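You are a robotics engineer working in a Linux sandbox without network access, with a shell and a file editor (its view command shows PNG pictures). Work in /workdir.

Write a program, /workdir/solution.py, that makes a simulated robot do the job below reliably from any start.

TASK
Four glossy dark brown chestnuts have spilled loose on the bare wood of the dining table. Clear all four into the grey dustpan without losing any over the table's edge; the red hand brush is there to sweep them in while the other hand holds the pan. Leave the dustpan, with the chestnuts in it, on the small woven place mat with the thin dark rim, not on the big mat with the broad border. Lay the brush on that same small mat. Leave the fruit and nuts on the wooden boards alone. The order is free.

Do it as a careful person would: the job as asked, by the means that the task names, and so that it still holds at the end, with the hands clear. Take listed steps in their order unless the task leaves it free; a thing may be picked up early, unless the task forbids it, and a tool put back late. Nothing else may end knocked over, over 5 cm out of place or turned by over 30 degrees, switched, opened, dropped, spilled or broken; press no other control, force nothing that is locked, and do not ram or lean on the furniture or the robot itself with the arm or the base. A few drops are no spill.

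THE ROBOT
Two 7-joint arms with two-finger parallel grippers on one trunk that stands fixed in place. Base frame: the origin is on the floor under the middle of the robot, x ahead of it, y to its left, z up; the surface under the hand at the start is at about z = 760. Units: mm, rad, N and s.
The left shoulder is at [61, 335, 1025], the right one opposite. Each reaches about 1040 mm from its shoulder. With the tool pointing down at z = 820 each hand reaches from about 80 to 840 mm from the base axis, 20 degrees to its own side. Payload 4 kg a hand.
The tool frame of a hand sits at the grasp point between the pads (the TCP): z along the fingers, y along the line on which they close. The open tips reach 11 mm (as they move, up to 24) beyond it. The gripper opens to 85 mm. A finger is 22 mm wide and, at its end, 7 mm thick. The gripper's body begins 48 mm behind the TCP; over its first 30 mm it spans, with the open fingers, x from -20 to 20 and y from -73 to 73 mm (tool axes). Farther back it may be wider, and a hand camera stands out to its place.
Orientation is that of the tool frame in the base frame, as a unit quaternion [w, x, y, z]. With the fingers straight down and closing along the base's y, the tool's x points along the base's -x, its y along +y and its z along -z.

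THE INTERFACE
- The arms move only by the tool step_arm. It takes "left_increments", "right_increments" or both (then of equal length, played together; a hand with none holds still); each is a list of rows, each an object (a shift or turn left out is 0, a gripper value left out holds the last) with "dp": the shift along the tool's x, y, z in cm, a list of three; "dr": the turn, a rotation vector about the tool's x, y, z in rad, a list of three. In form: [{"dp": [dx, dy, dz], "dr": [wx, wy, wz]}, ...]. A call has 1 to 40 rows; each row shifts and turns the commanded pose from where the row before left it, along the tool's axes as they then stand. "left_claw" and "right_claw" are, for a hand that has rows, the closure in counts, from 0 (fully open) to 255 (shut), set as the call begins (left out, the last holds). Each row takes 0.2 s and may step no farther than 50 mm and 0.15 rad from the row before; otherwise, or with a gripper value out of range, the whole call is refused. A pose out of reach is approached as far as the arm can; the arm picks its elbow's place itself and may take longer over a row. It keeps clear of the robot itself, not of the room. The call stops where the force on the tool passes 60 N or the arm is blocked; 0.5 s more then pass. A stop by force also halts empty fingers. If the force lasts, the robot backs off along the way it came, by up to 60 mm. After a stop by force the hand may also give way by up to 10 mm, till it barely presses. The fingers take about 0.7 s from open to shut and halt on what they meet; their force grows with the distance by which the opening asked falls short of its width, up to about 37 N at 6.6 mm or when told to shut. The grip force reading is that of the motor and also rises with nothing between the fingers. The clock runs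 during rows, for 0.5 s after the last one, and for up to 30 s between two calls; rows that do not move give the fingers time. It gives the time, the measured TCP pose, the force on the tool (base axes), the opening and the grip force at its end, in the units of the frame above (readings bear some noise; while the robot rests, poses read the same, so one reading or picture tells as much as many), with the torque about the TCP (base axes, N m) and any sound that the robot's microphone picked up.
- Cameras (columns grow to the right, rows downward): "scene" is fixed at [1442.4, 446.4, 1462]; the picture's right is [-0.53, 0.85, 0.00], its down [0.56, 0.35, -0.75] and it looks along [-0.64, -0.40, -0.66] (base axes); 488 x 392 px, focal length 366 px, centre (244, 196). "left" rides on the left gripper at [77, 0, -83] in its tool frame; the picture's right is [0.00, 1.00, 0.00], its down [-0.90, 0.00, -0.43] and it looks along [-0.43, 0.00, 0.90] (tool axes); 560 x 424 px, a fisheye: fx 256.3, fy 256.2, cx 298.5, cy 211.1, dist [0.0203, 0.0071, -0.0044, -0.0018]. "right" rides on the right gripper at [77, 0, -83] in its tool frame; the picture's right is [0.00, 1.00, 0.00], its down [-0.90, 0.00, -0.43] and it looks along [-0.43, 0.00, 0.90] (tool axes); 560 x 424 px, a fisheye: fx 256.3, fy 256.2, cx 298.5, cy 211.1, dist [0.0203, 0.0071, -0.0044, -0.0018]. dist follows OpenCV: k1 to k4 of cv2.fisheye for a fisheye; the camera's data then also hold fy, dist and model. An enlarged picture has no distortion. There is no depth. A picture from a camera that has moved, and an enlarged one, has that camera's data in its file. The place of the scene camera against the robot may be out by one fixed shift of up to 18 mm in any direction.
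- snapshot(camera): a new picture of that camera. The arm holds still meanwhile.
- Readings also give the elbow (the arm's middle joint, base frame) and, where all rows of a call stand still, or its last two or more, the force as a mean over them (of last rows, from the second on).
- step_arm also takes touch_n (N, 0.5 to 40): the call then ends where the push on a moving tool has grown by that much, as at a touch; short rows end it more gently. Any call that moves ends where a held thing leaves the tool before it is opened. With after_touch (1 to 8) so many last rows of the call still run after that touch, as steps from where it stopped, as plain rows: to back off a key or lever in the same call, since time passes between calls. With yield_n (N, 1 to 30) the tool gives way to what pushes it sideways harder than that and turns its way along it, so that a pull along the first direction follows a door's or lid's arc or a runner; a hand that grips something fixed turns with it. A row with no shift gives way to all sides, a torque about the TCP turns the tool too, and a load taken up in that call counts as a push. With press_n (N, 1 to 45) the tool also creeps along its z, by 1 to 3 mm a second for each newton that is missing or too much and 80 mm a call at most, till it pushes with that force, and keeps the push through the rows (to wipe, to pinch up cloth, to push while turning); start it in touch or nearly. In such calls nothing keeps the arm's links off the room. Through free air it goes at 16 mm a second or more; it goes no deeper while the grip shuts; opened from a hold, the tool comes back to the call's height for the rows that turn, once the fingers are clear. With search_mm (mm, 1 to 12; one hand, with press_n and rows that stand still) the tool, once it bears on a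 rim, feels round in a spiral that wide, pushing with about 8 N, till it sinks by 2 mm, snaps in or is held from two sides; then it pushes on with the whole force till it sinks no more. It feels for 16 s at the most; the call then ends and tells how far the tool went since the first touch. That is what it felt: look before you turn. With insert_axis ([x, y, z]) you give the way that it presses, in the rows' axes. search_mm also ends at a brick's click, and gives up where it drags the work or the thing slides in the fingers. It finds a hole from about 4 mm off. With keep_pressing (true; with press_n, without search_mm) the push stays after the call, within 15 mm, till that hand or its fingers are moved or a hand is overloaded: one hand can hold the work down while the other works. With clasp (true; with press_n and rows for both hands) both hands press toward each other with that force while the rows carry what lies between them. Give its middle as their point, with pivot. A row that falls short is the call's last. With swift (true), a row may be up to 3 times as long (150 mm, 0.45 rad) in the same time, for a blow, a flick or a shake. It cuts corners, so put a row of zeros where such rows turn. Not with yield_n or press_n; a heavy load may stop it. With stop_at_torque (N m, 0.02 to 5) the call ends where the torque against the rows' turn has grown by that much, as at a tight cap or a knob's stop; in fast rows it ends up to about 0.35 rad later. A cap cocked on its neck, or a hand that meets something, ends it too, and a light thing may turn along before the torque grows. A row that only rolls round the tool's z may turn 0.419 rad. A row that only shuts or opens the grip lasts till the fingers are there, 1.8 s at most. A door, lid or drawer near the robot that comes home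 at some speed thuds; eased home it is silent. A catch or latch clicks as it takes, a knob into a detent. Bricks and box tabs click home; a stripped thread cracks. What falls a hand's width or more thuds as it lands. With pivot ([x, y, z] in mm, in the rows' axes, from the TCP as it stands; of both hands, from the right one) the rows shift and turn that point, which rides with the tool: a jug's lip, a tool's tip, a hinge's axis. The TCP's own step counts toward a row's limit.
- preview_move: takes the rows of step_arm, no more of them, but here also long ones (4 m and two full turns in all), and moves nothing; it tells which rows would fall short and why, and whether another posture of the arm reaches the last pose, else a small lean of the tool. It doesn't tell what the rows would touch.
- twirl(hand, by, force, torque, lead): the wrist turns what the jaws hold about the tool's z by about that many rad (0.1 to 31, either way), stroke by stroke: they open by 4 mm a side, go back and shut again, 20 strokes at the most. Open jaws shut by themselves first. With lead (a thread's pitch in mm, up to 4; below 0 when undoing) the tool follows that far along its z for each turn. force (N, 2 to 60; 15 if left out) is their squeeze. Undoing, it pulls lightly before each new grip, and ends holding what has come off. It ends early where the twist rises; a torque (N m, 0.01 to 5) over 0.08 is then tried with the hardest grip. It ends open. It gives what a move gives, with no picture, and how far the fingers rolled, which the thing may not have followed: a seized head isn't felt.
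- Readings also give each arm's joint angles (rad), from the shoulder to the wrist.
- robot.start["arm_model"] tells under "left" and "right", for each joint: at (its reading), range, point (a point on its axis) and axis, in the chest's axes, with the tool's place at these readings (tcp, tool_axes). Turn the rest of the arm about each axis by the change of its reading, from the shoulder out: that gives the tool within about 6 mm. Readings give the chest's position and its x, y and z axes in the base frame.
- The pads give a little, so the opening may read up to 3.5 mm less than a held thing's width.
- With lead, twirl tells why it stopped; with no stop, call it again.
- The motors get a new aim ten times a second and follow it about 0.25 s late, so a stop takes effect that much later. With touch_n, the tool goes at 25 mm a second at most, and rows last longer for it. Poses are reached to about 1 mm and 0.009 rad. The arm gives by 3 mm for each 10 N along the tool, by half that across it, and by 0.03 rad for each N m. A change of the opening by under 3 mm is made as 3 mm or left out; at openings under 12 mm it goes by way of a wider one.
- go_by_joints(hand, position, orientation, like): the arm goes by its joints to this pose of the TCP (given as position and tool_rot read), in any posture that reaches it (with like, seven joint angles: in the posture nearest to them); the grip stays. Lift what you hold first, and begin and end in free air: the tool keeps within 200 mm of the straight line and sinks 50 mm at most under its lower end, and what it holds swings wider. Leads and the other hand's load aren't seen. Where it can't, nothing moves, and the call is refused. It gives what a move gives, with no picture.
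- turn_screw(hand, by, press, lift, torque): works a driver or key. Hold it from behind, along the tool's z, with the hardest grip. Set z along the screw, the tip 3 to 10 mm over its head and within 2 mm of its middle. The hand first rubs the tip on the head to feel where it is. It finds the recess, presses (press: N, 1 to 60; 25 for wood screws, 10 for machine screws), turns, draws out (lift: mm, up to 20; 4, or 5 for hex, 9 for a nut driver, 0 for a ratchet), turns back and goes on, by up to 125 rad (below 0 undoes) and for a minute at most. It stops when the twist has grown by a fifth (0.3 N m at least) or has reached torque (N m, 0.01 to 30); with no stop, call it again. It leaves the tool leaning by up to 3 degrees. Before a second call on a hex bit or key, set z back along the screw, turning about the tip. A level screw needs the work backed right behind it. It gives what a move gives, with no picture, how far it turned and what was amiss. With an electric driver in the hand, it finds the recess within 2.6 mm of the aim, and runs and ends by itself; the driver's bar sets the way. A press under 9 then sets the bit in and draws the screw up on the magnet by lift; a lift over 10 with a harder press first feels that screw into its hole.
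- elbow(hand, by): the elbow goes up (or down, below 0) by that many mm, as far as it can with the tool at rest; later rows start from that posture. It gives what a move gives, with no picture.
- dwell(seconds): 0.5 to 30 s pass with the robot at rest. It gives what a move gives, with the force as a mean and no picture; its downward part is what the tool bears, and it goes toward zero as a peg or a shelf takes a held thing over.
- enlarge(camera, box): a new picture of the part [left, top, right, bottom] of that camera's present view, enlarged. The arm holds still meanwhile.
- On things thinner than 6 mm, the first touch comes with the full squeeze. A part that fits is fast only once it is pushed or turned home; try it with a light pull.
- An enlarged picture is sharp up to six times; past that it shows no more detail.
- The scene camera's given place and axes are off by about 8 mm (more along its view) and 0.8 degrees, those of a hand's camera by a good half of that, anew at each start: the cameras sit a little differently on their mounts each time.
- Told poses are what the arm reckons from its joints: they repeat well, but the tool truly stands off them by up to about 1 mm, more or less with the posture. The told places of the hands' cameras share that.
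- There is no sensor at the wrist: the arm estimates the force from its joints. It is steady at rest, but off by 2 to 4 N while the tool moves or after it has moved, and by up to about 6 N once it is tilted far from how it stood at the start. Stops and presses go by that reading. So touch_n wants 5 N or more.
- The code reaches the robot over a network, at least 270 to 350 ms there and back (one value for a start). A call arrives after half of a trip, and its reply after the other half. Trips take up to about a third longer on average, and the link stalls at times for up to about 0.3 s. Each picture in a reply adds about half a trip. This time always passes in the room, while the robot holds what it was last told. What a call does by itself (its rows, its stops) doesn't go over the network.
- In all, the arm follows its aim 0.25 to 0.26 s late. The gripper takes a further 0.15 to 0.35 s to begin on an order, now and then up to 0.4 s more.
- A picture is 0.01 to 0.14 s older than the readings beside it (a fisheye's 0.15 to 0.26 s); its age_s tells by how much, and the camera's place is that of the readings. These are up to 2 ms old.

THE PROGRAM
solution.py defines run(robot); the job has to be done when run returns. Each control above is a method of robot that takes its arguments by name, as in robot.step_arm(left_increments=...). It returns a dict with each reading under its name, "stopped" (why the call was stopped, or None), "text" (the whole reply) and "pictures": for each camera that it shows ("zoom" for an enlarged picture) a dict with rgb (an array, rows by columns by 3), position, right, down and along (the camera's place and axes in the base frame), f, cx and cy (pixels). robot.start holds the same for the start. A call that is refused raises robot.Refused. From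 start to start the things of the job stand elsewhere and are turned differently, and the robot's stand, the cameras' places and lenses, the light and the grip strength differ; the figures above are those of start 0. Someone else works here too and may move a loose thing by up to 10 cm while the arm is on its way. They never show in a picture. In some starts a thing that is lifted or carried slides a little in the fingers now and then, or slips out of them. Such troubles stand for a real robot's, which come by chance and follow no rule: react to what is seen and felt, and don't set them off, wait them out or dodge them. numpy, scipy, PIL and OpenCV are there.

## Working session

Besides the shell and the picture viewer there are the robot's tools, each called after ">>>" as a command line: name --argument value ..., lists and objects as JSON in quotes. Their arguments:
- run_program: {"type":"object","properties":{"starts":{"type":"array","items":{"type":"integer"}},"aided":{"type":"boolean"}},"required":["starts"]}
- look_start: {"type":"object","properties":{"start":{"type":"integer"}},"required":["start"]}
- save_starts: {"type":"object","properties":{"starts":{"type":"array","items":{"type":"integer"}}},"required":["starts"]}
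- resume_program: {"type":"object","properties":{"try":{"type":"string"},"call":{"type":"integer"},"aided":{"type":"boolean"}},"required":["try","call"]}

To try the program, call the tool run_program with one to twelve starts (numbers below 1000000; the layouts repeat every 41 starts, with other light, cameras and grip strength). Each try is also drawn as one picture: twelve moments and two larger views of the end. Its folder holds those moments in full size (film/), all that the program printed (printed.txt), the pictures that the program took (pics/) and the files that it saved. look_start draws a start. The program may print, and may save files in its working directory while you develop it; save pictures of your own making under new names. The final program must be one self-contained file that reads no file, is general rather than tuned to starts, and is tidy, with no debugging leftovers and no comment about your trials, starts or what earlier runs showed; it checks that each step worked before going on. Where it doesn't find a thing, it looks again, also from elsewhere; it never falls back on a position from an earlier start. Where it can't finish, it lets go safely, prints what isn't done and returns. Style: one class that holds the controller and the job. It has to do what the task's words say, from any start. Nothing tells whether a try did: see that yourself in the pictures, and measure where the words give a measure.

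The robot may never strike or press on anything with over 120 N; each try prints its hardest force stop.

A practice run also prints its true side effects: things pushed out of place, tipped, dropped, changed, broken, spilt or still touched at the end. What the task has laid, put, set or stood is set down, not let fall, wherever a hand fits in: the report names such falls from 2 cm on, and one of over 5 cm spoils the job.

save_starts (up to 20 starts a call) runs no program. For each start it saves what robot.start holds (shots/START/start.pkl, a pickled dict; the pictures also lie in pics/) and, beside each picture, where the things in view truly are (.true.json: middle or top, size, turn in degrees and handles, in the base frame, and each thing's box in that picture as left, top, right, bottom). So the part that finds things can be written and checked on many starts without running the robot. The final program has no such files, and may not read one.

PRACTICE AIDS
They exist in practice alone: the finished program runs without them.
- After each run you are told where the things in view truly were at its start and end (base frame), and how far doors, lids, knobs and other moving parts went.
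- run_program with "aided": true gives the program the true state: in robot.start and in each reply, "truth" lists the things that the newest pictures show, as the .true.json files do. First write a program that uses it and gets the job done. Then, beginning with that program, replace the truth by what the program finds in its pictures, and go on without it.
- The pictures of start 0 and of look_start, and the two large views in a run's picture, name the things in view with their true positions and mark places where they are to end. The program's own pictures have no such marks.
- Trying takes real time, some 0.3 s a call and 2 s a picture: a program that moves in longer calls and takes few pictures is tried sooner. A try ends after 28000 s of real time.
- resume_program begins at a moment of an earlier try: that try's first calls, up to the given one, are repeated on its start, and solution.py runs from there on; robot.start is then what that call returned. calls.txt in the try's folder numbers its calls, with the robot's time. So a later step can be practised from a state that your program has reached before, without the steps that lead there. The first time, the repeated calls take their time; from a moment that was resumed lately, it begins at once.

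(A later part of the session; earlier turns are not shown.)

```bash
cd /workdir && cat src/c_plan.py
```

```text
# ---------------------------------------------------------------- planning

SHOULDER = {"left": np.array([60.0, 335.0, 1025.0]), "right": np.array([60.0, -335.0, 1025.0])}
UPPER_ARM, FOREARM, WRIST = 421.0, 314.0, 309.5
REACH = 728.0
SWING = 130.0          # mm of way that a turn of one rad counts for
REGRIP = 500.0         # mm of way that a change of grip counts for
HEAD = 60.0            # the middle of the bristles along the brush
BEHIND = 34.0          # from a chestnut's middle to the brush's face where that comes down
DEEP = 78.0            # how far into the pan the brush's face goes
OTHER = {"pan": "brush", "brush": "pan"}


def string(start, end, radius):
    """Balls (x, y, z, radius) along a line."""
    count = int(length(np.subtract(end, start)) / (1.4 * radius)) + 2
    return np.column_stack([np.linspace(start, end, count), np.full(count, radius)])


def make_grips(name, ways):
    """Grips from rows of: grasp point, the camera's side, tilts, width, cost, fit for the work."""
    return [SimpleNamespace(name=name, hand=hand, point=np.array(point, float), yaw=yaw, tilt=tilt,
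                            width=width, cost=cost, work=work)
            for hand in HANDS for point, yaw, tilts, width, cost, work in ways for tilt in tilts]


def pan_body():
    ways = [((-85, 0, 44), 0, (0.75,), 22, 0, True), ((-85, 0, 44), 0, (0.35,), 22, 60, True),
            ((-85, 0, 44), 0, (0, 0.95), 22, 100, False),
            ((-100, 0, 47), np.pi, (0, 0.4), 22, 60, False)]
    for wall in (-121, 121):
        ways += [((20, wall, 34), np.pi, (0, 0.4, 0.75), 3, 130, False),
                 ((45, wall, 28), np.pi, (1.0,), 3, 400, False),
                 ((20, wall, 35), 0, (0, 0.4), 3, 140, False),
                 ((-42, 0.55 * wall, 38), -np.copysign(np.pi / 2, wall), (0.4, 0.8), 3, 180, False)]
    balls = np.concatenate([
        mirrored(string((160, 111, 8), (-32, 111, 44), 14)),
        string((-32, -90, 44), (-32, 90, 44), 14), string((160, -90, 0), (160, 90, 0), 14),
        mirrored(string((10, 50, 0), (115, 50, 0), 50)), string((-55, 0, 44), (-160, 0, 55), 13)])
    return SimpleNamespace(balls=balls, grips=make_grips("pan", ways),
                           foot=box(-10, 100, 55, 0, 0), middle=np.array([[45.0, 0]]), overhang=-25)


def brush_body(side):
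    """The brush on its bristles (side 0), or toppled with them pointing to that side."""
    y, z = (-24 * side, 26) if side else (0, 62)
    ways = [((-45, y, z), 0, (0.3,), 22, 0, True), ((-45, y, z), 0, (0.7,), 22, 100, True),
            ((-45, y, z), np.pi, (0,), 22, 100, True), ((-45, y, z), np.pi, (0.4,), 22, 60, False),
            ((-45, y, z), 0, (0,), 22, 40, False), ((-105, y, z + 4), 0, (0.8,), 22, 300, False)]
    if side:
        balls = np.concatenate([mirrored(string((0, 19, 18), (122, 19, 18), 21)),
                                string((-30, y, 18), (-130, 1.2 * y, 18), 13)])
    else:
        ways += [((30, 0, 56), np.pi, (0, 0.4, 0.8), 36, 70, False),
                 ((60, 0, 56), 0, (0, 0.5), 36, 100, False),
                 ((100, 0, 56), np.pi, (0.4, 0.8), 36, 250, False)]
        balls = np.concatenate([string((0, 0, 45), (122, 0, 45), 21),
                                string((-30, 0, 60), (-130, 0, 66), 13)])
    face = 39.0 if side else 19.0
    return SimpleNamespace(balls=balls, grips=make_grips("brush", ways),
                           foot=box(-14, 136, face, 0, 0), middle=np.array([[25.0, 0]]), overhang=60,
                           face=face, sides=np.array([side] if side else [1, -1], float))


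BODIES = {"pan": pan_body(), "brush": brush_body(0),
          "brush, bristles left": brush_body(1), "brush, bristles right": brush_body(-1)}


def upright(yaw, tilt):
    """Tool axes with the camera toward yaw and the fingers leaning that way by tilt."""
    c, s = np.cos(tilt), np.sin(tilt)
    return turn(np.multiply.outer(yaw, [0, 0, 1.0])) @ np.array([[c, 0, s], [0, -1, 0], [s, 0, -c]])


def tool_pose(grip, places, lift=0.0):
    places = np.asarray(places, float)
    position = to_base(places, grip.point[None])[..., 0, :] + [0, 0, TABLE + lift]
    return position, upright(places[..., 2] + grip.yaw, grip.tilt)


def dot(a, b):
    return (a * b).sum(-1)


def posture(hand, position, rotation):
    """The arm with its elbow up: wrist, elbow, the tool's roll, and the slack to its limits."""
    x, y, z = np.moveaxis(rotation, -1, 0)
    wrist = position - WRIST * z
    far = length(wrist - SHOULDER[hand])[..., None]
    along = (wrist - SHOULDER[hand]) / far
    side = np.cross([0, 0, 1.0], along)
    side /= length(side)[..., None] + 1e-9
    out = np.minimum((UPPER_ARM ** 2 - FOREARM ** 2 + far ** 2) / (2 * far), UPPER_ARM)
    elbow = SHOULDER[hand] + out * along + np.sqrt(UPPER_ARM ** 2 - out ** 2) * np.cross(along, side)
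    forearm = (wrist - elbow) / length(wrist - elbow)[..., None]
    straight = dot(forearm, z)
    hinge = side - (dot(side, z) / (1.001 + straight))[..., None] * (forearm + z)
    roll = np.arctan2(dot(hinge, x), -dot(hinge, y))
    slack = np.min([REACH - far[..., 0], far[..., 0] - 280, wrist[..., 0] - 90,
                    200 * (straight + 0.33), 200 * (2.7 - np.abs(roll))], 0)
    return wrist, elbow, roll, slack


def arm_balls(hand, position, rotation, gap, elbow=None):
    """Balls (x, y, height above the table, radius) that stand for a hand and its arm."""
    wrist, elbow_up = posture(hand, position, rotation)[:2]
    elbow = elbow_up if elbow is None else elbow
    own = np.concatenate([
        mirrored([(0, gap / 2 + 3, 11, 12), (0, gap / 2 + 10, -20, 17), (0, 46, -58, 26)]),
        [(77, 0, -95, 30), (0, 0, -100, 45), (0, 0, -160, 48), (0, 0, -230, 48)]])
    centres = [position[..., None, :] + own[:, :3] @ np.swapaxes(rotation, -1, -2)]
    for start, end in ((wrist, elbow), (elbow, SHOULDER[hand])):
        shares = np.arange(4)[:, None] / 4
        centres.append(start[..., None, :] + shares * (end - start)[..., None, :])
    centres = np.concatenate(centres, -2) - [0, 0, TABLE]
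    radii = np.broadcast_to(np.append(own[:, 3], [55.0] * 8), centres.shape[:-1])
    return np.concatenate([centres, radii[..., None]], -1)


def obstacle_field(heights):
    """Distance to the other things, with a margin, in cells of (height, x, y)."""
    grown = np.maximum(cv2.dilate(heights, disc(2)), cv2.dilate(heights * (heights > 90), disc(3)))
    solid = COARSE * np.arange(34)[:, None, None] < grown + COARSE * (grown > 0)
    field = np.full((76,) + heights.shape, 120, np.float32)
    field[:34] = np.minimum(COARSE * ndimage.distance_transform_edt(~solid) - COARSE / 2, 120)
    return field


def voxel_of(points):
    return np.concatenate([points[..., 2:3] / COARSE, cell_of(points, COARSE)], -1)


def balls_of(thing):
    """Balls that stand for a thing and for the arm that holds it."""
    balls = to_base(thing.place, BODIES[thing.look].balls)
    if thing.grip is None:
        return balls
    pose = tool_pose(thing.grip, thing.place)
    return np.concatenate([balls, arm_balls(thing.grip.hand, *pose, thing.grip.width)], -2)


def make_space(scene, balls=()):
    """The room that is left beside the other things, these balls and the chestnuts."""
    field = scene.field.copy()

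    def add(ball):
        middle, reach = voxel_of(ball), ball[3] / COARSE + 8
        window = tuple(slice(int(np.clip(m - reach, 0, n)), int(np.clip(m + reach + 1, 0, n)))
                       for m, n in zip(middle, field.shape))
        apart = np.sqrt(sum((axis - m) ** 2 for axis, m in zip(np.ogrid[window], middle)))
        np.minimum(field[window], COARSE * apart - ball[3] - 6, out=field[window])

    for ball in balls:
        add(ball)
    flat = field[:10].min(0)
    nut_gap = np.full(flat.shape, 200.0)
    for nut in scene.nuts:
        add(np.array([*nut, 0, 12]))
        nut_gap = np.minimum(nut_gap, length(COARSE_GRID - nut) - NUT_RADIUS)
    return SimpleNamespace(field=field, flats=np.stack([flat, nut_gap]), edge=scene.edge,
                           mat=scene.mat, nuts=scene.nuts, refused=scene.refused)


def on_table(space, points):
    return to_local(space.edge, points)[..., 0]


def on_mat(space, points):
    return (MAT_SIZE / 2 - np.abs(to_local(space.mat, points))).min(-1)


def toll(slack, comfort):
    """0 with comfortable slack, 3 with almost none, and no way without."""
    return np.where(slack > 0, 3 * ramp(slack, comfort, 0) ** 2, np.inf)


def way_between(a, b):
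    return np.hypot(length(a[..., :2] - b[..., :2]), SWING * wrap(a[..., 2] - b[..., 2]))


def thing_room(space, look, places):
    """How far a thing keeps from obstacles and from chestnuts, and its weight from the edge."""
    body = BODIES[look]
    balls = to_base(places, body.balls)
    room, nuts = (sample(space.flats, balls, COARSE) - balls[..., 3]).min(-1)
    inland = on_table(space, to_base(places, body.middle))[..., 0]
    return np.minimum(room, inland + body.overhang), nuts, inland


def arm_room(space, grip, places):
    """The least slack of the arm in its limits and beside obstacles."""
    position, rotation = tool_pose(grip, places.reshape(-1, 3))
    slack = posture(grip.hand, position, rotation)[3]
    for hand, spot, axes in space.refused:
        if hand == grip.hand:
            apart = length(position - spot) + 150 * length((rotation - axes).reshape(-1, 9))
            slack = np.minimum(slack, apart - 70)
    able = slack > -80
    balls = arm_balls(grip.hand, position[able], rotation[able], grip.width + 30)
    index = np.clip(np.rint(voxel_of(balls)).astype(int), 0, np.array(space.field.shape) - 1)
    clear = (space.field[tuple(np.moveaxis(index, -1, 0))] - balls[..., 3]).min(-1)
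    slack[able] = np.minimum(slack[able], clear)
    return slack.reshape(places.shape[:-1])


def rest_room(space, look, places):
    """How well a thing can be left at places: on the table, level and clear of chestnuts."""
    foot = to_base(places, BODIES[look].foot)
    room = np.minimum(on_table(space, foot).min(-1) - 5, thing_room(space, look, places)[1] - 10)
    if look == "brush":
        inside = on_mat(space, foot)
        room = np.minimum(room, np.maximum(inside.min(-1), -inside.max(-1)) - 5)
    return room


def excused(slack, places, start_slack, start):
    """A thing that is already in a tight spot may leave it."""
    return slack + max(4 - start_slack, 0) * ramp(way_between(places, start), 150, 70)


def thing_toll(space, thing, places):
    room, nuts, inland = thing_room(space, thing.look, places)
    room = excused(room, places, thing_room(space, thing.look, thing.place)[0], thing.place)
    return 1 + toll(room, 35) + 3 * ramp(nuts, 20, 5) + 5 * ramp(inland, 70, 0)


def arm_toll(space, thing, grip, places):
    slack = arm_room(space, grip, places)
    if grip is thing.grip:
        slack = excused(slack, places, arm_room(space, grip, thing.place), thing.place)
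    return toll(slack, 25)


def line(a, b, step=8.0):
    """Places from a to b, turning the short way."""
    change = np.append(b[:2] - a[:2], wrap(b[2] - a[2]))
    return a + np.linspace(0, 1, int(way_between(a, b) / step) + 2)[:, None] * change


def trace(path, step=8.0):
    return np.concatenate([path[:1]] + [line(a, b, step)[1:] for a, b in zip(path, path[1:])])


def line_cost(space, thing, grip, a, b):
    places = line(a, b)
    tolls = thing_toll(space, thing, places) + arm_toll(space, thing, grip, places)
    return tolls.mean() * max(way_between(a, b), 1e-3)


def straighten(space, thing, grip, path):
    """Cut the corners of a path wherever that costs no more."""
    steps = [min(line_cost(space, thing, grip, a, b), 12 * way_between(a, b))
             for a, b in zip(path, path[1:])]
    kept = [0]
    while kept[-1] < len(path) - 1:
        first = kept[-1]
        kept.append(next((last for last in range(len(path) - 1, first + 1, -1)
                          if line_cost(space, thing, grip, path[first], path[last])
                          <= 1.05 * sum(steps[first:last])), first + 1))
    return path[kept]


def all_places(xs, ys):
    return np.stack(np.meshgrid(xs, ys, np.arange(24) * np.pi / 12), -1).reshape(-1, 3)


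def lattice(space, step):
    places = all_places(np.arange(100, 1200, step), np.arange(-1150, 1151, step))
    return places[(on_table(space, places) > -70) & (length(places[:, :2]) < 1180)]


def plan_legs(space, thing, grips, end, end_cost):
    """The cheapest legs that take a thing to an end, with a change of grip between them.

    end is a place to try beside the lattice, and end_cost(grip, places, is_end) is the cost of
    stopping at places. None if there is no way.
    """
    held = thing.grip
    if held and end_cost(held, end[None], np.array([True]))[0] == 0:
        if line_cost(space, thing, held, thing.place, end) < 2 * way_between(thing.place, end) + 100:
            return [SimpleNamespace(grip=held, path=np.array([thing.place, end]), leave=False)]
    nodes = np.concatenate([[thing.place, end], lattice(space, 25.0)])
    base = thing_toll(space, thing, nodes)
    usable = np.isfinite(base)
    nodes, base, is_end = nodes[usable], base[usable], (np.arange(len(nodes)) == 1)[usable]
    count = len(nodes)
    tree = cKDTree(np.column_stack([nodes[:, :2], SWING * heading(nodes[:, 2])]))
    a, b = tree.query_pairs(44, output_type="ndarray").T
    span = way_between(nodes[a], nodes[b]) + 0.01
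    rest = REGRIP + 40 * toll(rest_room(space, thing.look, nodes), 25)
    grips = list(grips) + ([held] if held else [])
    tolls = [arm_toll(space, thing, grip, nodes) for grip in grips]

    arrival = np.where(np.arange(count) == 0, 0.0, np.inf)
    stages, best = [], (np.inf, 0, 0, 0)
    while len(stages) < 5 and arrival.min() < best[0]:
        costs, parents = np.full((len(grips), count), np.inf), {}
        for number, (grip, extra) in enumerate(zip(grips, tolls)):
            entry = arrival + (0 if grip is held else grip.cost + 120 * extra)
            sources = np.flatnonzero(np.isfinite(entry))
            if not len(sources) or (held and (grip is held) == bool(stages)):
                continue
            weight = span * (base[a] + extra[a] + base[b] + extra[b]) / 2
            ok = np.isfinite(weight)
            graph = sparse.csr_matrix(
                (np.concatenate([weight[ok], weight[ok], entry[sources] + 1]),
                 (np.concatenate([a[ok], b[ok], np.full(len(sources), count)]),
                  np.concatenate([b[ok], a[ok], sources]))), (count + 1, count + 1))
            reached, parents[number] = dijkstra(graph, indices=count, return_predecessors=True)
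            costs[number] = reached[:count] + 60 * extra
            near = np.flatnonzero(costs[number] < best[0])
            if len(near):
                total = costs[number, near] + end_cost(grip, nodes[near], is_end[near])
                best = min(best, (total.min(), len(stages), number, near[total.argmin()]))
        stages.append((parents, costs.argmin(0)))
        arrival = costs.min(0) + rest
< truncated lines 319-357 >
... thing, other, goal = things[name], things[OTHER[name]], goals[name]

    def arrived(grip, _, is_end):
        fits = goal.grip is None or same_grip(grip, goal.grip)
        return np.where(is_end & fits, 0, np.inf)

    def plan(beside, hands_beside):
        space = make_space(scene, balls_of(beside) if beside else ())
        return plan_legs(space, thing, free_grips(thing, hands_beside), goal.place, arrived)

    legs = plan(other, other)
    if legs and len(legs) <= 3:
        return legs
    wished = plan(None, other) or (other.grip and plan(None, None))
    if not wished or (legs and len(legs) <= len(wished) + 1):
        return legs
    swept = make_space(scene, np.concatenate([
        balls_of(changed(thing, place=place, grip=leg.grip))
        for leg in wished for place in trace(leg.path, 60.0)]))
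    needed = {leg.grip.hand for leg in wished}
    later = make_space(scene, balls_of(changed(thing, place=goal.place, grip=goal.grip)))
    next_grips = [grip for grip in free_grips(other, goal) if grip.work]

    def aside(grip, places, is_end):
        stays = rest_room(swept, other.look, places) if grip.hand in needed else arm_room(
            swept, grip, places)
        handy = np.max([arm_room(later, own, places) for own in next_grips], 0) > 10
        return (60 * (toll(thing_room(swept, other.look, places)[0] - 15, 30) + toll(stays, 20))
                + np.where(is_end, 0, 300) + REGRIP * (not grip.work and grip.hand not in needed)
                + 3 * REGRIP * ~handy)

    first = plan_legs(make_space(scene, balls_of(thing)), other, free_grips(other, thing),
                      goals[OTHER[name]].place, aside)
    if not first:
        return legs
    first[-1].leave = first[-1].grip.hand in needed
    other = after(things, first)[OTHER[name]]
    second = plan(other, other)
    return first + second if second else legs


def plan_rest(scene, things, name):
    """The leg that takes a held thing to where it can be left; none if it can be left as it is."""
    thing = things[name]
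    space = make_space(scene, balls_of(things[OTHER[name]]))

    def room(places):
        return np.minimum(rest_room(space, thing.look, places), thing_room(space, thing.look, places)[0])

    if room(thing.place) > 0:
        return []
    return plan_legs(space, thing, [], thing.place, lambda _, places, __: 60 * toll(room(places), 20))


def plan_draw_out(scene, things):
    """The leg that takes the brush out of the pan by its mouth; none if it isn't in there."""
    pan, brush = things["pan"], things["brush"]
    x, y = to_local(pan.place, to_base(brush.place, BODIES[brush.look].balls[:, :2])).T
    inside = (x > PAN_BACK) & (x < PAN_LIP + 15) & (np.abs(y) < PAN_SIDE)
    head = BODIES[brush.look].balls[:, 0] >= 0
    if not (inside & head).any():
        return []
    out = (PAN_LIP + 55 - x[head].min()) * np.append(heading(pan.place[2]), 0)
    path, space = np.array([brush.place, brush.place + out]), make_space(scene, balls_of(pan))
    grip = brush.grip or max(free_grips(brush, pan), key=lambda grip: min(
        arm_room(space, grip, line(*path)).min(), 20) - 0.02 * grip.cost)
    return [SimpleNamespace(grip=grip, path=path, leave=False)]


def same_grip(a, b):
    return all(np.array_equal(value, vars(b)[key]) for key, value in vars(a).items())


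def plan_in_turn(scene, things, goals, first):
    """Legs that bring one thing to its goal, then the other, and so on till both are there."""
    def there(thing, goal):
        return way_between(thing.place, goal.place) < 1 and (
            same_grip(thing.grip, goal.grip) if thing.grip and goal.grip else thing.grip is goal.grip)

    legs = []
    for name in (first, OTHER[first]) * 2:
        if not there(after(things, legs)[name], goals[name]):
            more = plan_bring(scene, after(things, legs), name, goals)
            if not more:
                return None
            more[-1].leave = goals[name].grip is None
            legs += more
    return legs if all(there(t, goals[name]) for name, t in after(things, legs).items()) else None


def effort(legs):
    return sum(150 + REGRIP * leg.leave + way_between(leg.path[1:], leg.path[:-1]).sum() for leg in legs)


def plan_goals(scene, things, goals):
    """Legs that bring pan and brush to their goals; a goal without a grip is to be left there."""
    plans = [plan_in_turn(scene, things, goals, "pan")]
    if plans[0] is None or len(plans[0]) > 2:
        plans.append(plan_in_turn(scene, things, goals, "brush"))
    return min((legs for legs in plans if legs is not None), key=effort, default=None)


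def in_frame(frames, x, y, yaw):
    """Places given in the frames of other places; all broadcast."""
    frames = np.asarray(frames, float)
    c, s = np.cos(frames[..., 2]), np.sin(frames[..., 2])
    return np.stack(np.broadcast_arrays(frames[..., 0] + c * x - s * y,
                                        frames[..., 1] + s * x + c * y, frames[..., 2] + yaw), -1)


def work_grips(space, thing, places):
    """For each row of places, the cheapest working grip that holds the thing at all of them."""
    grips = [grip for grip in BODIES[thing.look].grips
             if grip.work and (grip.hand == space.brush_hand) == (grip.name == "brush")]
    costs = np.array([
        60 * toll(arm_room(space, grip, places).min(-1), 25)
        + (grip.cost if not thing.grip else 0 if same_grip(grip, thing.grip) else grip.cost + REGRIP)
        for grip in grips])
    return costs.min(0), np.array(grips, object)[costs.argmin(0)]


def rate_strokes(space, brush, frames, first, last, across, side):
    """Strokes along the -x of frames: the brush's face from first to last, its middle at across.

    Gives each one's places, cost and grip, and which chestnuts it takes along.
    """
    along = first[:, None] + (last - first)[:, None] * np.linspace(0, 1, 7)
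    places = in_frame(frames[:, None], along + BODIES[brush.look].face,
                      (across - side * HEAD)[:, None], side[:, None] * np.pi / 2)
    room, nut_room, inland = thing_room(space, brush.look, places)
    cost, grips = work_grips(space, brush, places)
    cost += 60 * (toll(room.min(1), 30) + toll(nut_room[:, 0] - 5, 10)) + 0.5 * (first - last)
    cost += 200 * ramp(inland, 40, -20).mean(1)

    x, y = np.moveaxis(to_local(frames[:, None], space.nuts), -1, 0)
    off = np.abs(y - across[:, None])
    met = (x < first[:, None] + 15) & (x > last[:, None] - 25) & (off < 100)
    taken = met & (off < 57)
    start = on_table(space, space.nuts)
    ends = in_frame(frames[:, None], last[:, None] - NUT_RADIUS, y, 0)
    inward = -np.cos(frames[:, 2:] - space.edge[2])
    danger = (80 * toll(on_table(space, ends) - np.minimum(start, 70), 40)
              + 60 * toll(sample(space.flats[0], ends, COARSE) - 10, 70)
              + 900 * ramp(start, 70, 30) * ramp(inward, 0.5, 0) + 200 * ramp(off, 35, 57))
    cost += np.where(met, danger + ~taken * (300 + 900 * ramp(start, 90, 40)), 0).sum(1)
    return places, cost, grips, taken


def rate_pans(space, pan, places):
    """The cost and the grip of holding the pan at places, ready for chestnuts."""
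    room, nut_room, _ = thing_room(space, "pan", places)
    cost, grips = work_grips(space, pan, places[:, None])
    way = way_between(places, pan.place)
    cost += np.where(way < 1, 0, 300 + 0.5 * way + 60 * (toll(room, 30) + toll(nut_room - 8, 15)))
    lip = to_base(places, [(PAN_LIP, -70), (PAN_LIP, 70)])
    front = to_base(places, [(x, y) for x in (PAN_LIP, 120, 70) for y in (-PAN_SIDE, 0, PAN_SIDE)])
    cost += 60 * toll(on_table(space, lip).min(-1), 40)
    cost += 250 * ((on_mat(space, front).max(-1) > -5) & (on_mat(space, lip).min(-1) < 5))
    return cost, grips


def rate_sweeps(space, things, pans, x, y):
    """Sweeps into the pan at these places, of a chestnut at x and y in its frame."""
    cost, pan_grips = rate_pans(space, things["pan"], pans)
    sides = BODIES[things["brush"].look].sides
    fit = np.repeat(np.flatnonzero(np.isfinite(cost) & (np.abs(y) < 56) & (x > DEEP)), len(sides))
    pans, cost, pan_grips, x, y = (value[fit] for value in (pans, cost, pan_grips, x, y))
    strokes, extra, grips, taken = rate_strokes(
        space, things["brush"], pans, np.maximum(x + BEHIND, PAN_LIP + 35), np.full(len(x), DEEP),
        np.clip(y - np.clip(y, -30, 30), -14, 14), np.resize(sides, len(x)))
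    cost += extra + 2 * np.abs(y)
    return [SimpleNamespace(cost=cost[k] - 300 * max(taken[k].sum() - 1, 0), pan=pans[k], inside=True,
                            pan_grip=pan_grips[k], stroke=strokes[k], grip=grips[k], taken=taken[k],
                            direction=-heading(pans[k, 2]))
            for k in np.flatnonzero(np.isfinite(cost))]


def direct_sweeps(space, things):
    nuts = space.nuts
    index, yaw, gap, offset = (axis.ravel() for axis in np.meshgrid(
        np.arange(len(nuts)), np.arange(24) * np.pi / 12, [55, 100, 160, 240], [-30, 0, 30]))
    pans = in_frame(np.column_stack([nuts[index], yaw]), -PAN_LIP - gap, offset, 0)
    pans = np.concatenate([[things["pan"].place] * len(nuts), pans])
    return rate_sweeps(space, things, pans,
                       *to_local(pans, nuts[np.append(np.arange(len(nuts)), index)]).T)


def gathering_sweeps(space, things):
    """Strokes that only bring a chestnut in front of the pan, or nearer to there."""
    pans = np.concatenate([[things["pan"].place], lattice(space, 50.0)])
    mouth = PAN_LIP + 110
    ready = rate_sweeps(space, things, pans, np.full(len(pans), mouth), np.zeros(len(pans)))
    if not ready:
        return []
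    mouths = to_base([way.pan for way in ready], [(mouth, 0)])[:, 0]
    index, yaw, far, across, side = (axis.ravel() for axis in np.meshgrid(
        np.arange(len(space.nuts)), np.arange(24) * np.pi / 12, [60.0, 110, 170, 240, 320],
        [-55.0, -30, 0, 30, 55], BODIES[things["brush"].look].sides))
    frames = np.column_stack([space.nuts[index], yaw])
    strokes, cost, grips, taken = rate_strokes(
        space, things["brush"], frames, np.full(len(far), BEHIND), NUT_RADIUS - far, across, side)
    ways = []
    for k in np.flatnonzero(np.isfinite(cost)):
        left = length(mouths - in_frame(frames[k], -far[k], 0, 0)[:2])
        rest = np.array([way.cost for way in ready]) + 5 * np.maximum(left - 25, 0)
        rest[left > length(mouths - frames[k, :2]) - 40] = np.inf
        for best in np.argsort(rest)[:2]:
            ways.append(changed(ready[best], cost=250 + cost[k] + rest[best], stroke=strokes[k],
                                grip=grips[k], taken=taken[k], inside=False,
                                direction=-heading(yaw[k])))
    return [way for way in ways if np.isfinite(way.cost)]


def keeps_apart(things, way):
    """Whether the brush and its arm stay clear of the pan and its arm all through a stroke."""
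    still = balls_of(changed(things["pan"], place=way.pan, grip=way.pan_grip))
    moving = balls_of(changed(things["brush"], place=way.stroke, grip=way.grip))
    apart = (length(moving[..., None, :3] - still[:, :3]) - moving[..., None, 3] - still[:, 3]).min(0)
    brush, pan = (len(BODIES[things[name].look].balls) for name in ("brush", "pan"))
    ahead = way.stroke[-1] + 40 * np.append(way.direction, 0)
    pushed = nearest(still[:pan], to_base(ahead, [(x, 0) for x in (10, HEAD, 110)])) - still[:pan, 3]
    return apart[brush:, pan:].min() > 30 and (way.inside or min(apart.min(), pushed.min() - 15) > 15)


def plan_sweep(scene, things):
    """The next stroke, and the legs that make pan and brush ready for it; None if there is none."""
    spaces = [changed(make_space(scene), brush_hand=hand) for hand in HANDS]
    ways = []
    for sweeps in (direct_sweeps, gathering_sweeps):
        if all(way.cost > 600 or not keeps_apart(things, way) for way in ways):
            ways += [way for space in spaces for way in sweeps(space, things)]
    tried = []
    for way in sorted(ways, key=lambda way: way.cost):
        if any(way_between(way.pan, old.pan) + way_between(way.stroke[0], old.stroke[0]) < 120
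               for old in tried) or not keeps_apart(things, way):
            continue
        legs = plan_goals(scene, things, {
            "pan": SimpleNamespace(place=way.pan, grip=way.pan_grip),
            "brush": SimpleNamespace(place=way.stroke[0], grip=way.grip)})
        if legs is not None:
            return way, legs
        tried.append(way)
        if len(tried) == 8:
            break
    return None


def mat_places(space, thing):
    """Places for a thing that lie wholly on the mat, the cheapest first, and their costs."""
    local = all_places(np.arange(-260, 261, 10.0), np.arange(-170, 171, 10.0))
    places = np.concatenate([[thing.place], in_frame(space.mat, *local.T)])
    margin = mat_margin(space, thing.look, places)
    places, margin = places[margin > 8], margin[margin > 8]
    way = way_between(places, thing.place)
    holds = [60 * toll(arm_room(space, grip, places), 25) + grip.cost * (grip is not thing.grip)
             + (0 if grip is thing.grip else 2 * REGRIP if thing.grip else 0)
             for grip in free_grips(thing, None) + ([thing.grip] if thing.grip else [])]
    cost = np.where((way < 1) & (thing.grip is None), -2000,
                    np.min(holds, 0) + 0.5 * way + 150 * toll(margin - 8, 30))
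    order = np.argsort(cost)[:np.isfinite(cost).sum()]
    return places[order], cost[order]


def mat_margin(space, look, places):
    return on_mat(space, to_base(places, np.concatenate([p for _, p in LOOKS[look]]))).min(-1)


def plan_tidy(scene, things):
    """Legs that leave pan and brush on the mat, side by side; None if there are none."""
    space = make_space(scene)
    (pans, pan_cost), (brushes, brush_cost) = (mat_places(space, things[name]) for name in OTHER)
    pans, pan_cost = (value[::len(pans) // 500 + 1] for value in (pans, pan_cost))
    brushes, brush_cost = (value[:6000][::min(len(brushes), 6000) // 1500 + 1]
                           for value in (brushes, brush_cost))
    points = to_base(brushes, BODIES[things["brush"].look].balls)
    cost = np.empty((len(pans), len(brushes)))
    for row, pan in enumerate(pans):
        local = to_local(pan, points)
        apart = np.min([length(np.maximum(np.abs(local - middle) - half, 0)) for middle, half in
                        (((64, 0), (108, PAN_SIDE)), ((-107, 0), (65, 11)))], 0) - points[..., 3]
        cost[row] = pan_cost[row] + brush_cost + 100 * toll(apart.min(-1) - 20, 40)
    for _ in range(8):
        if not np.isfinite(cost).any():
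            break
        row, column = np.unravel_index(cost.argmin(), cost.shape)
        legs = plan_goals(scene, things, {
            "pan": SimpleNamespace(place=pans[row], grip=None),
            "brush": SimpleNamespace(place=brushes[column], grip=None)})
        if legs is not None:
            return legs
        cost[way_between(pans, pans[row])[:, None] + way_between(brushes, brushes[column]) < 120] = np.inf
    return None
```

```bash
cd /workdir && cat src/b_vision.py src/z_debug.py
```

```text
# ---------------------------------------------------------------- vision

def lens_curve(picture, angle):
    k, square = picture["dist"], angle * angle
    return angle * (1 + square * (k[0] + square * (k[1] + square * (k[2] + square * k[3]))))


def project(picture, points):
    offset = (points - picture["position"]).astype(np.float32)
    x, y, z = (offset @ np.float32(picture[axis]) for axis in ("right", "down", "along"))
    if "dist" in picture:
        radius = np.hypot(x, y) + 1e-6
        scale = lens_curve(picture, np.minimum(np.arctan2(radius, z), 1.5)) / radius
    else:
        scale = 1 / np.maximum(z, 1e-3)
    return (np.float32(picture["cx"] + picture["f"] * scale * x),
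            np.float32(picture["cy"] + picture.get("fy", picture["f"]) * scale * y))


def pixel_rays(picture, step):
    """Unit rays through every step-th pixel, and their angles off the camera's axis."""
    rows, columns = picture["rgb"].shape[:2]
    v, u = np.mgrid[0:rows:step, 0:columns:step] + (step - 1) / 2
    x, y = (u - picture["cx"]) / picture["f"], (v - picture["cy"]) / picture["f"]
    radius = np.hypot(x, y) + 1e-9
    if "dist" in picture:
        angles = np.linspace(0, 1.5, 150)
        angle = np.interp(radius, lens_curve(picture, angles), angles)
    else:
        angle = np.arctan(radius)
    side = np.sin(angle) / radius
    axes = np.array([picture[axis] for axis in ("right", "down", "along")])
    return np.stack([x * side, y * side, np.cos(angle)], -1) @ axes, angle


def behind_fingers(rays, eye, gap):
    """Which rays of a hand camera, all in the tool's frame, meet its own gripper."""
    half, tip = gap / 2, 24 - 13 * (gap / 85) ** 2
    hidden = np.zeros(rays.shape[:2], bool)
    for x in (17, 0, -14):
        reach = (x - eye[0]) / np.minimum(rays[..., 0], -1e-3)
        y, back = np.abs(eye[1] + reach * rays[..., 1]), tip - eye[2] - reach * rays[..., 2]
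        window = (y < half - 10 - 0.55 * np.maximum(back - 32, 0)) & (back < tip + 40)
        hidden |= (back > -5) & (y < half + 18 + 0.75 * back) & ~window
    return hidden


def behind_balls(rays, eye, balls):
    hidden = np.zeros(rays.shape[:2], bool)
    for *centre, radius in balls:
        offset = np.array(centre) - eye
        hidden |= rays @ offset > np.sqrt(max(offset @ offset - radius ** 2, 0))
    return hidden


def tint(rgb):
    """Hue (0 yellow, 1 red; a sheen leaves it as it is) and depth of a warm colour."""
    red, green, blue = np.moveaxis(rgb, -1, 0)
    return (red - green) / np.maximum(red - blue, 4), (red - blue) / red


def make_view(picture, arm_balls, tool=None):
    """A picture laid onto the table's plane, as maps of how well each colour fits.

    Its weight is 0 where the robot or the picture's border hides the table.
    """
    eye = np.asarray(picture["position"], float)
    rgb = cv2.GaussianBlur(np.float32(picture["rgb"]), (0, 0), 0.7) + 5
    rays, angle = pixel_rays(picture, 2)
    hidden = behind_balls(rays, eye, arm_balls) | (angle > 1.02) | (rays[..., 2] > -0.3)
    if tool is not None:
        position, rotation, gap = tool
        hidden |= behind_fingers(rays @ rotation, (eye - position) @ rotation, gap)
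    clear = cv2.resize(np.float32(~hidden), rgb.shape[1::-1])

    hue, depth = tint(rgb)
    wood = rgb[(clear > 0.99) & (depth > 0.55) & (hue > 0.28) & (hue < 0.54)]
    red, green, blue = np.median(wood, 0) if len(wood) > 3000 else (137, 100, 47)
    rgb[..., 0] *= np.clip((green - WOOD_HUE * blue) / (1 - WOOD_HUE) / red, 0.87, 1.13)

    u, v = project(picture, np.dstack([GRID, np.full(SHAPE, TABLE, np.float32)]))
    seen = cv2.remap(clear, u, v, cv2.INTER_LINEAR) > 0.99
    top = cv2.remap(rgb, u, v, cv2.INTER_LINEAR, borderMode=cv2.BORDER_REPLICATE)
    hue, depth = tint(top)
    light = np.log(top[..., 1] / np.float32(green))
    glare = ramp(top[..., 1], 150, 200) * ramp(depth, 0.45, 0.3)
    steep = (eye[2] - TABLE) / np.hypot(length(GRID - np.float32(eye[:2])), eye[2] - TABLE)
    return SimpleNamespace(
        eye=eye, weight=np.float32(seen * steep ** 2 * (1 - 0.9 * glare)),
        hue=hue, depth=depth, light=light,
        red=ramp(hue, 0.74, 0.84) * ramp(depth, 0.3, 0.5),
        grey=ramp(depth, 0.22, 0.1) * ramp(light, -1.35, -1.05),
        brown=(ramp(hue, 0.5, 0.58) * ramp(hue, 0.85, 0.77) * ramp(depth, 0.15, 0.3)
               * ramp(light, 0.1, -0.3)))


def cast(view, points):
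    """Where points (x, y, height above the table) appear on the table's plane."""
    height = view.eye[2] - TABLE
    scale = height / np.maximum(height - points[..., 2:3], 15)
    return view.eye[:2] + (points[..., :2] - view.eye[:2]) * scale


def raised(view, layer, height, cell=CELL):
    """One of a view's maps as it falls on the plane that far above the table."""
    scale = (view.eye[2] - TABLE) / (view.eye[2] - TABLE - height)
    row, column = cell_of(view.eye) * (1 - scale)
    step = scale * cell / CELL
    size = (int(SHAPE[1] * CELL / cell), int(SHAPE[0] * CELL / cell))
    return cv2.warpAffine(layer, np.array([[step, 0, column], [0, step, row]]), size,
                          flags=cv2.INTER_LINEAR | cv2.WARP_INVERSE_MAP)


def agreement(views, parts, place):
    """How well the views show a thing's parts at a place, and the most that they could."""
    total = most = 0.0
    placed = [to_base(place, points) for _, points in parts]
    for view in views:
        outlines = [cast(view, points) for points in placed]
        cells = cell_of(np.concatenate(outlines))
        low = np.clip(np.floor(cells.min(0)).astype(int), 0, SHAPE)
        high = np.clip(np.ceil(cells.max(0)).astype(int) + 1, 0, SHAPE)
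        window = np.s_[low[0]:high[0], low[1]:high[1]]
        if not view.weight[window].any():
            continue
        labels = np.zeros(high - low, np.uint8)
        for number, outline in enumerate(outlines, 1):
            fill(labels, outline, number, corner=low)
        for number, (colour, _) in enumerate(parts, 1):
            inside = labels == number
            weight = view.weight[window][inside]
            if colour == "shaded":
                total += weight @ view.grey[window][inside]
            elif colour != "bristle":
                total += weight @ (2 * getattr(view, colour)[window][inside] - 1)
                most += weight.sum()
    return total, most


def climb(value, start, steps, last):
    """Pattern search for the highest value, down to that share of the first steps."""
    best, top = np.array(start, float), value(start)
    moves = np.concatenate([steps, -np.asarray(steps)])
    share = 1.0
    while share >= last:
        improved = False
        for move in moves:
            trial = best + move * share
            result = value(trial)
            if result > top:
                best, top, improved = trial, result, True
        share *= 1.0 if improved else 0.5
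    return best, top


def refine(views, look, place, step=12.0):
    """Fit a thing's outline to the views, beginning at a place.

    The cameras sit a little off their marks, so each view may then shift it slightly.
    """
    parts = LOOKS[look]
    views = sorted(views, key=lambda view: -agreement([view], parts, place)[1])[:5]
    along, across = heading(place[2]), heading(place[2] + np.pi / 2)
    steps = np.array([(*along, 0), (*across, 0), (0, 0, 1 / 130),
                      (*across * 0.6, 1 / 130), (*across * -0.6, 1 / 130)])
    joint, _ = climb(lambda p: agreement(views, parts, p)[0], place, step * steps, 0.7 / step)
    fits = []
    for view in views:
        stiffness = agreement([view], parts, joint)[1] / 30 ** 2
        own, _ = climb(lambda p: agreement([view], parts, p)[0]
                       - stiffness * length(p[:2] - joint[:2]) ** 2, joint, 4 * steps[:2], 0.25)
        fits.append((*own, *agreement([view], parts, own)))
    fits = np.array(fits)
    total, most = fits[:, 3:].sum(0)
    return SimpleNamespace(look=look, place=np.average(fits[:, :3], 0, fits[:, 4] + 1e-6),
                           total=total, seen=most * CELL ** 2, quality=total / max(most, 1e-6))


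def best_matches(layer, cell, stencil, yaws, count):
    """The places where a stencil (a function of local x and y) fits a map best."""
    half = int(360 / cell)
    offsets = cell * (np.moveaxis(np.indices((2 * half + 1,) * 2), 0, -1) - half)
    found = []
    for yaw in yaws:
        kernel = np.float32(stencil(*np.moveaxis(to_local((0, 0, yaw), offsets), -1, 0)))
        response = cv2.filter2D(layer, -1, kernel, borderType=cv2.BORDER_CONSTANT)
        index = np.unravel_index(response.argmax(), response.shape)
        found.append((response[index], np.array([*(ORIGIN + cell * np.array(index)), yaw])))
    chosen = []
    for _, place in sorted(found, key=lambda item: -item[0]):
        if all(length(place[:2] - other[:2]) > 100 or abs(wrap(place[2] - other[2])) > 0.7
               for other in chosen):
            chosen.append(place)
    return chosen[:count]


def find_thing(views, name):
    """Search the whole table for the pan or the brush; None if it doesn't show."""
    def pan(x, y):
        body = (np.abs(x - 64) < 107) & (np.abs(y) < 122)
        near = (np.abs(x - 64) < 150) & (np.abs(y) < 165)
        return np.where(body | ((np.abs(x + 105) < 65) & (np.abs(y) < 12)), 1.0, -0.7 * near)

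    def brush(x, y):
        return np.where((np.abs(x) < 142) & (np.abs(y) < 16), 1.0,
                        -0.5 * ((np.abs(x) < 170) & (np.abs(y) < 45)))

    fits = []
    for look in (look for look in LOOKS if look.startswith(name)):
        colour, height, stencil = (("grey", 20, pan) if name == "pan" else
                                   ("red", 62 if look == "brush" else 25, brush))
        layer = sum(raised(view, cv2.blur(getattr(view, colour) * view.weight, (3, 3)), height, 7.5)
                    for view in views)
        for place in best_matches(layer, 7.5, stencil, np.arange(36) * np.pi / 18, 4):
            fits.append(refine(views, look, place, 24.0))
    best = max(fits, key=lambda fit: fit.total)
    return best if best.quality > 0.4 and best.seen > 1500 else None


def find_mat(views):
    """The place of the small mat, by its size and its thin dark rim; None if it doesn't show."""
    weight = sum(view.weight for view in views) + 0.05
    woven = rim = 0
    for view in views:
        hue, depth = cv2.blur(view.hue, (5, 5)), cv2.blur(view.depth, (5, 5))
        streaks = cv2.blur(np.abs(view.light - cv2.blur(view.light, (5, 5))), (9, 9))
        woven += view.weight * (ramp(depth, 0.58, 0.48) * ramp(depth, 0.15, 0.25)
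                                * ramp(hue, 0.6, 0.52) * ramp(streaks, 0.01, 0.03))
        smooth = cv2.GaussianBlur(view.light, (0, 0), 1.0)
        groove = cv2.morphologyEx(smooth, cv2.MORPH_BLACKHAT, disc(4))
        rim += view.weight * ramp(groove, 0.1, 0.5) * ramp(view.depth, 0.5, 0.3)
    woven, rim = np.float32(woven / weight), np.float32(rim / weight)

    def stencil(x, y):
        beyond = np.maximum(np.abs(x) - MAT_SIZE[0] / 2, np.abs(y) - MAT_SIZE[1] / 2)
        return np.where(beyond < 0, 1.0, -1.5 * (beyond < 35))

    half = MAT_SIZE / 2 - 4
    run = np.linspace(-1, 1, 60)
    sides = np.array([half * p for s in (-1, 1) for p in
                      (np.stack([run, run * 0 + s], -1), np.stack([run * 0 + s, run], -1))])

    def on_rim(layer, place):
        cells = cell_of(to_base(place, sides.reshape(-1, 2))).T
        return ndimage.map_coordinates(layer, cells, order=1).reshape(4, -1).mean(1)

    fits = []
    blurs = [cv2.GaussianBlur(rim, (0, 0), sigma) for sigma in (6, 2.5, 1)]
    coarse = raised(views[0], cv2.blur(woven, (4, 4)), 0, 10.0)
    for place in best_matches(coarse, 10.0, stencil, np.arange(36) * np.pi / 36, 4):
        for layer in blurs:
            place, _ = climb(lambda p: on_rim(layer, p).sum(), place, np.diag([8, 8, 0.03]), 0.05)
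        inside = sample(woven, to_base(place, sides.reshape(-1, 2) * 0.7)).mean()
        fits.append((np.sort(on_rim(blurs[-1], place))[1:].mean() * min(inside, 0.5), place))
    value, place = max(fits, key=lambda fit: fit[0])
    return place if value > 0.06 else None


def find_edge(views):
    """The table's near edge, as a place on it whose x points onto the table."""
    floor = np.max([(view.hue > 0.56) & (view.depth > 0.3) & (view.weight > 0.25)
                    for view in views], 0)
    seen = np.max([view.weight > 0.25 for view in views], 0) & (length(GRID) < 1100)
    points, votes = GRID[seen][::3], 2.0 * floor[seen][::3] - 1
    step = np.sign(np.arange(-24, 25))

    def best_line(yaw):
        bands = np.clip(np.rint(points @ heading(yaw) / CELL), 0, 500).astype(int)
        response = np.convolve(np.bincount(bands, votes, 501), step, "same")[80:400]
        return response.max(), (80 + response.argmax()) * CELL

    yaw = max(np.arange(-1.4, 1.41, 0.04), key=lambda a: best_line(a)[0])
    yaw = max(yaw + np.arange(-0.04, 0.041, 0.004), key=lambda a: best_line(a)[0])
    return np.array([*(best_line(yaw)[1] * heading(yaw)), yaw])


def outline_of(view, things, margin):
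    """Where things, given as (look, place), hide the table in a view."""
    mask = np.zeros(SHAPE, np.uint8)
    for look, place in things:
        for _, points in LOOKS[look]:
            fill(mask, cast(view, to_base(place, points)), 1)
    return cv2.dilate(mask, disc(round(margin / CELL))) > 0


def nut_maps(views, hiders):
    """How much each cell looks like a chestnut's middle, and how well it is seen."""
    radius = CELL * length(np.moveaxis(np.indices((29, 29)), 0, -1) - 14)
    core, ring = (np.float32(m / m.sum()) for m in (radius < 13, (radius > 22) & (radius < 33)))
    total, support = np.zeros(SHAPE, np.float32), np.zeros(SHAPE, np.float32)
    for view in views:
        shown = ~outline_of(view, hiders, 3)
        weight = cv2.erode(raised(view, view.weight * shown, 11), disc(4))
        odd = np.maximum(ramp(view.hue, 0.48, 0.56) * ramp(view.depth, 0.15, 0.3),
                         ramp(view.light, -0.7, -1.1)) * shown * (view.weight > 0)
        score = (cv2.filter2D(raised(view, view.brown, 11), -1, core)
                 - cv2.filter2D(raised(view, odd, 11), -1, ring))
        total += weight * (cv2.dilate(score, disc(2)) * 0.8 + score * 0.2)
        support += weight
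    return total / (support + 0.1), support


def peaks(layer, least, count):
    """The highest peaks of a map as rows of x, y and height, a chestnut's width apart."""
    layer, found = layer.copy(), []
    while len(found) < count and layer.max() > least:
        row, column = np.unravel_index(layer.argmax(), SHAPE)
        found.append((*GRID[row, column], layer[row, column]))
        cv2.circle(layer, (int(column), int(row)), round(26 / CELL), 0, -1)
    return np.reshape(found, (-1, 3))


def find_chestnuts(views, pan, brush):
    """The maps of loose chestnuts, and those in the pan in its frame (None if it doesn't show)."""
    score, support = nut_maps(views, [("walls", pan), (brush.look, brush.place)])
    x, y = np.moveaxis(to_local(pan, GRID), -1, 0)
    inside = (x > PAN_BACK) & (x < PAN_LIP) & (np.abs(y) < PAN_SIDE)
    load = to_local(pan, peaks(score * inside, 0.25, CHESTNUTS))
    load = load[load[:, 0] < PAN_SAFE]
    inside &= (x < PAN_SAFE) | (nearest(np.dstack([x, y]), load) < 26)
    shown = (support[(np.abs(x - 65) < 45) & (np.abs(y) < 85)] > 0.12).mean() > 0.9
    return score * ~inside, support, load if shown else None


def find_heights(views, edge, things):
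    """How high other things stand around the table, on the coarse grid.

    Space is free where a view looks through it onto bare wood, the floor or one of the things.
    """
    levels = np.arange(0, 201, 20)
    free = np.zeros((len(levels),) + COARSE_GRID.shape[:2], bool)
    inside = to_local(edge, GRID)[..., 0]
    for view in views:
        wood = ((view.hue > 0.32) & (view.hue < 0.56) & (view.depth > 0.3) & (view.depth < 0.8)
                & (view.light > -0.9))
        floor = (view.hue > 0.52) & (view.depth > 0.2)
        bare = (wood & (inside > -15)) | (floor & (inside < 15)) | outline_of(view, things, 15)
        bare = cv2.morphologyEx(np.uint8(bare), cv2.MORPH_CLOSE, disc(2)) * (view.weight > 0.12)
        bare = np.float32(cv2.erode(bare, disc(2)))
        free |= np.array([raised(view, bare, level, COARSE) > 0.5 for level in levels])
    standing = np.logical_and.accumulate(~free).sum(0) * 20.0
    beside = np.where(free[:6].all(0), 0.0, 110.0)
    heights = np.float32(np.where(inside[::4, ::4] > 0, standing, beside))
    return ndimage.grey_opening(heights, 2)


# ======== debug wrapper (development builds only)
import pickle, time, traceback
_log = open('log.txt', 'w'); _shots = []; _times = {}; _calls = open('moves.txt', 'w')
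def _ps(p): return f"({p[0]:.0f},{p[1]:.0f},{np.degrees(wrap(p[2])):.0f})"
def _gs(g): return f"{g.name}:{g.hand[0]}{tuple(int(x) for x in g.point[:2])}{'+' if g.yaw==0 else '-' if g.yaw>3 else '>'}{g.tilt}"
def _L(s, *a): print(f"[{s.reading['time_s']:.0f} c{s.robot.n}]", *a, file=_log, flush=True)
class _Robot:
    def __init__(s, r): s.r = r; s.start = r.start; s.Refused = r.Refused; s.n = 0; s.truth = {}; s.job = None
    def __getattr__(s, k):
        def call(**a):
            t0 = time.time(); out = getattr(s.r, k)(**a); s.n += 1; _times[k] = _times.get(k, 0) + round(time.time() - t0, 1)
            if k == 'step_arm':
                h = 'left' if 'left_increments' in a else 'right'
                print(s.n, out['time_s'], f'r{time.time()-t0:.1f}', h, len(a[h+'_increments']), a.get('touch_n', ''), out[h+'_position'], 'F', out[h+'_ft_force'], out[h+'_wrist_torque'], out[h+'_finger_gap'], (out['stopped'] or '')[:50], file=_calls, flush=True)
            if out.get('stopped') and 'as much as was asked' not in out['stopped']: print(f'   c{s.n} STOP', out['stopped'], file=_log)
            if k == 'preview_move' and 'every row' not in out['text']: print('   PREVIEW', out['text'][:260], file=_log)
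            if k == 'snapshot':
                j = s.job; pic = dict(out['pictures'][a['camera']]); pic['rgb'] = cv2.imencode('.png', pic['rgb'])[1]
                s.truth = out.get('truth') or []
                _shots.append(dict(call=s.n, hand=a['camera'], pic=pic, truth=s.truth, reading={k: v for k, v in j.reading.items() if k not in ('pictures', 'truth')},
                                   things={n: changed(t) for n, t in j.things.items()}, nuts=None if j.scene is None else j.scene.nuts.copy()))
            return out
        return call
def _state(s):
    o = ' '.join(f"{t.look}{_ps(t.place)}" for t in s.things.values())
    if s.scene is not None: o += ' nuts ' + ' '.join(f'({x:.0f},{y:.0f})' for x, y in s.scene.nuts) + ' load ' + ' '.join(f'({x:.0f},{y:.0f})' for x, y in s.things['pan'].load)
    return o
def _err(s, names):
    o = ''
    for n in names:
        for t in s.robot.truth:
            if t['name'] == {'pan': 'dustpan', 'brush': 'hand brush'}[n] and 'centre' in t:
                T = np.array([*t['centre'][:2], np.radians(t['yaw'])]); e = to_local(T, s.things[n].place)
                o += f" E{n}({e[0]:.0f},{e[1]:.0f},{np.degrees(wrap(s.things[n].place[2]-T[2])):.1f} z{t['centre'][2]:.0f} t{t.get('tilt')})"
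    T = np.array([t['centre'][:2] for t in s.robot.truth if t['name'] == 'chestnut' and 'centre' in t]).reshape(-1, 2)
    if len(T): o += ' Enuts ' + ' '.join(f'{d:.0f}' for d in nearest(s.scene.nuts, T))
    return o
def _wrap(name, before=None, after=None):
    f = getattr(Sweeper, name)
    def g(s, *a, **k):
        if before and not (name == 'follow' and not a[0]): _L(s, name, before(s, *a))
        try: r = f(s, *a, **k)
        except Exception as e:
            if not getattr(e, 'seen', 0): _L(s, 'EXC in', name, repr(e)[:300], '|', _state(s)); e.seen = 1
            raise
        if after: _L(s, name, after(s, r, *a, **k))
        return r
    setattr(Sweeper, name, g)
_wrap('survey', None, lambda s, r: _state(s) + ' mat' + _ps(s.scene.mat) + ' edge' + _ps(s.scene.edge))
_wrap('glance', None, lambda s, r, **n: f"{'ok' if r else 'CHANGED'} {_state(s).split(' nuts')[1]}" + _err(s, n))
_wrap('take', lambda s, g: _gs(g) + _ps(s.things[g.name].place))
_wrap('carry', None, lambda s, r, t, p: t.look + ' ' + ''.join(_ps(x) for x in p[1:]) + f" sag {t.sag:.1f} j{np.round(s.reading[t.grip.hand+'_joint angles'],1)}")
_wrap('stroke', lambda s, w, t: f"{'IN' if w.inside else 'gather'} {w.taken.sum()} cost {w.cost:.0f} {_ps(w.stroke[0])}->{_ps(w.stroke[-1])}", lambda s, r, w, t: f"sag {s.things['brush'].sag:.1f}")
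_wrap('follow', lambda s, legs: ''.join((l.grip.name[0].upper() if l.grip.hand == 'left' else l.grip.name[0]) + '.' * l.leave for l in legs))
_wrap('look_at', lambda s, p: np.round(p))
_wrap('let_go', lambda s: '')
_wrap('work')
_plans = []
def _keep(f):
    def g(scene, things, *a):
        t0 = time.time(); state = (f.__name__, changed(scene, field=np.int8(np.clip(scene.field[:34], -5, 120)), refused=list(scene.refused)), {n: changed(t) for n, t in things.items()})
        r = f(scene, things, *a); _plans.append(state)
        if r is None or time.time() - t0 > 20: print(f'   {f.__name__} #{len(_plans)-1} {"NONE" if r is None else ""} {time.time()-t0:.0f}s', file=_log, flush=True)
        return r
    return g
plan_sweep, plan_tidy = _keep(plan_sweep), _keep(plan_tidy)
def run(robot):
    r = _Robot(robot); r.job = Sweeper(r); t0 = time.time()
    try: r.job.run()
    except Exception: traceback.print_exc(file=_log); print(traceback.format_exc()[-600:])
    finally:
        pickle.dump(_shots, open('shots.pkl', 'wb'))
        import gzip; pickle.dump(_plans, gzip.open('plans.pkl.gz', 'wb'))
        _L(r.job, f'END real {time.time()-t0:.0f}s pictures {len(_shots)} mem {__import__("resource").getrusage(0).ru_maxrss//1024} ' + ' '.join(f'{k} {v:.0f}' for k, v in _times.items()))
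```

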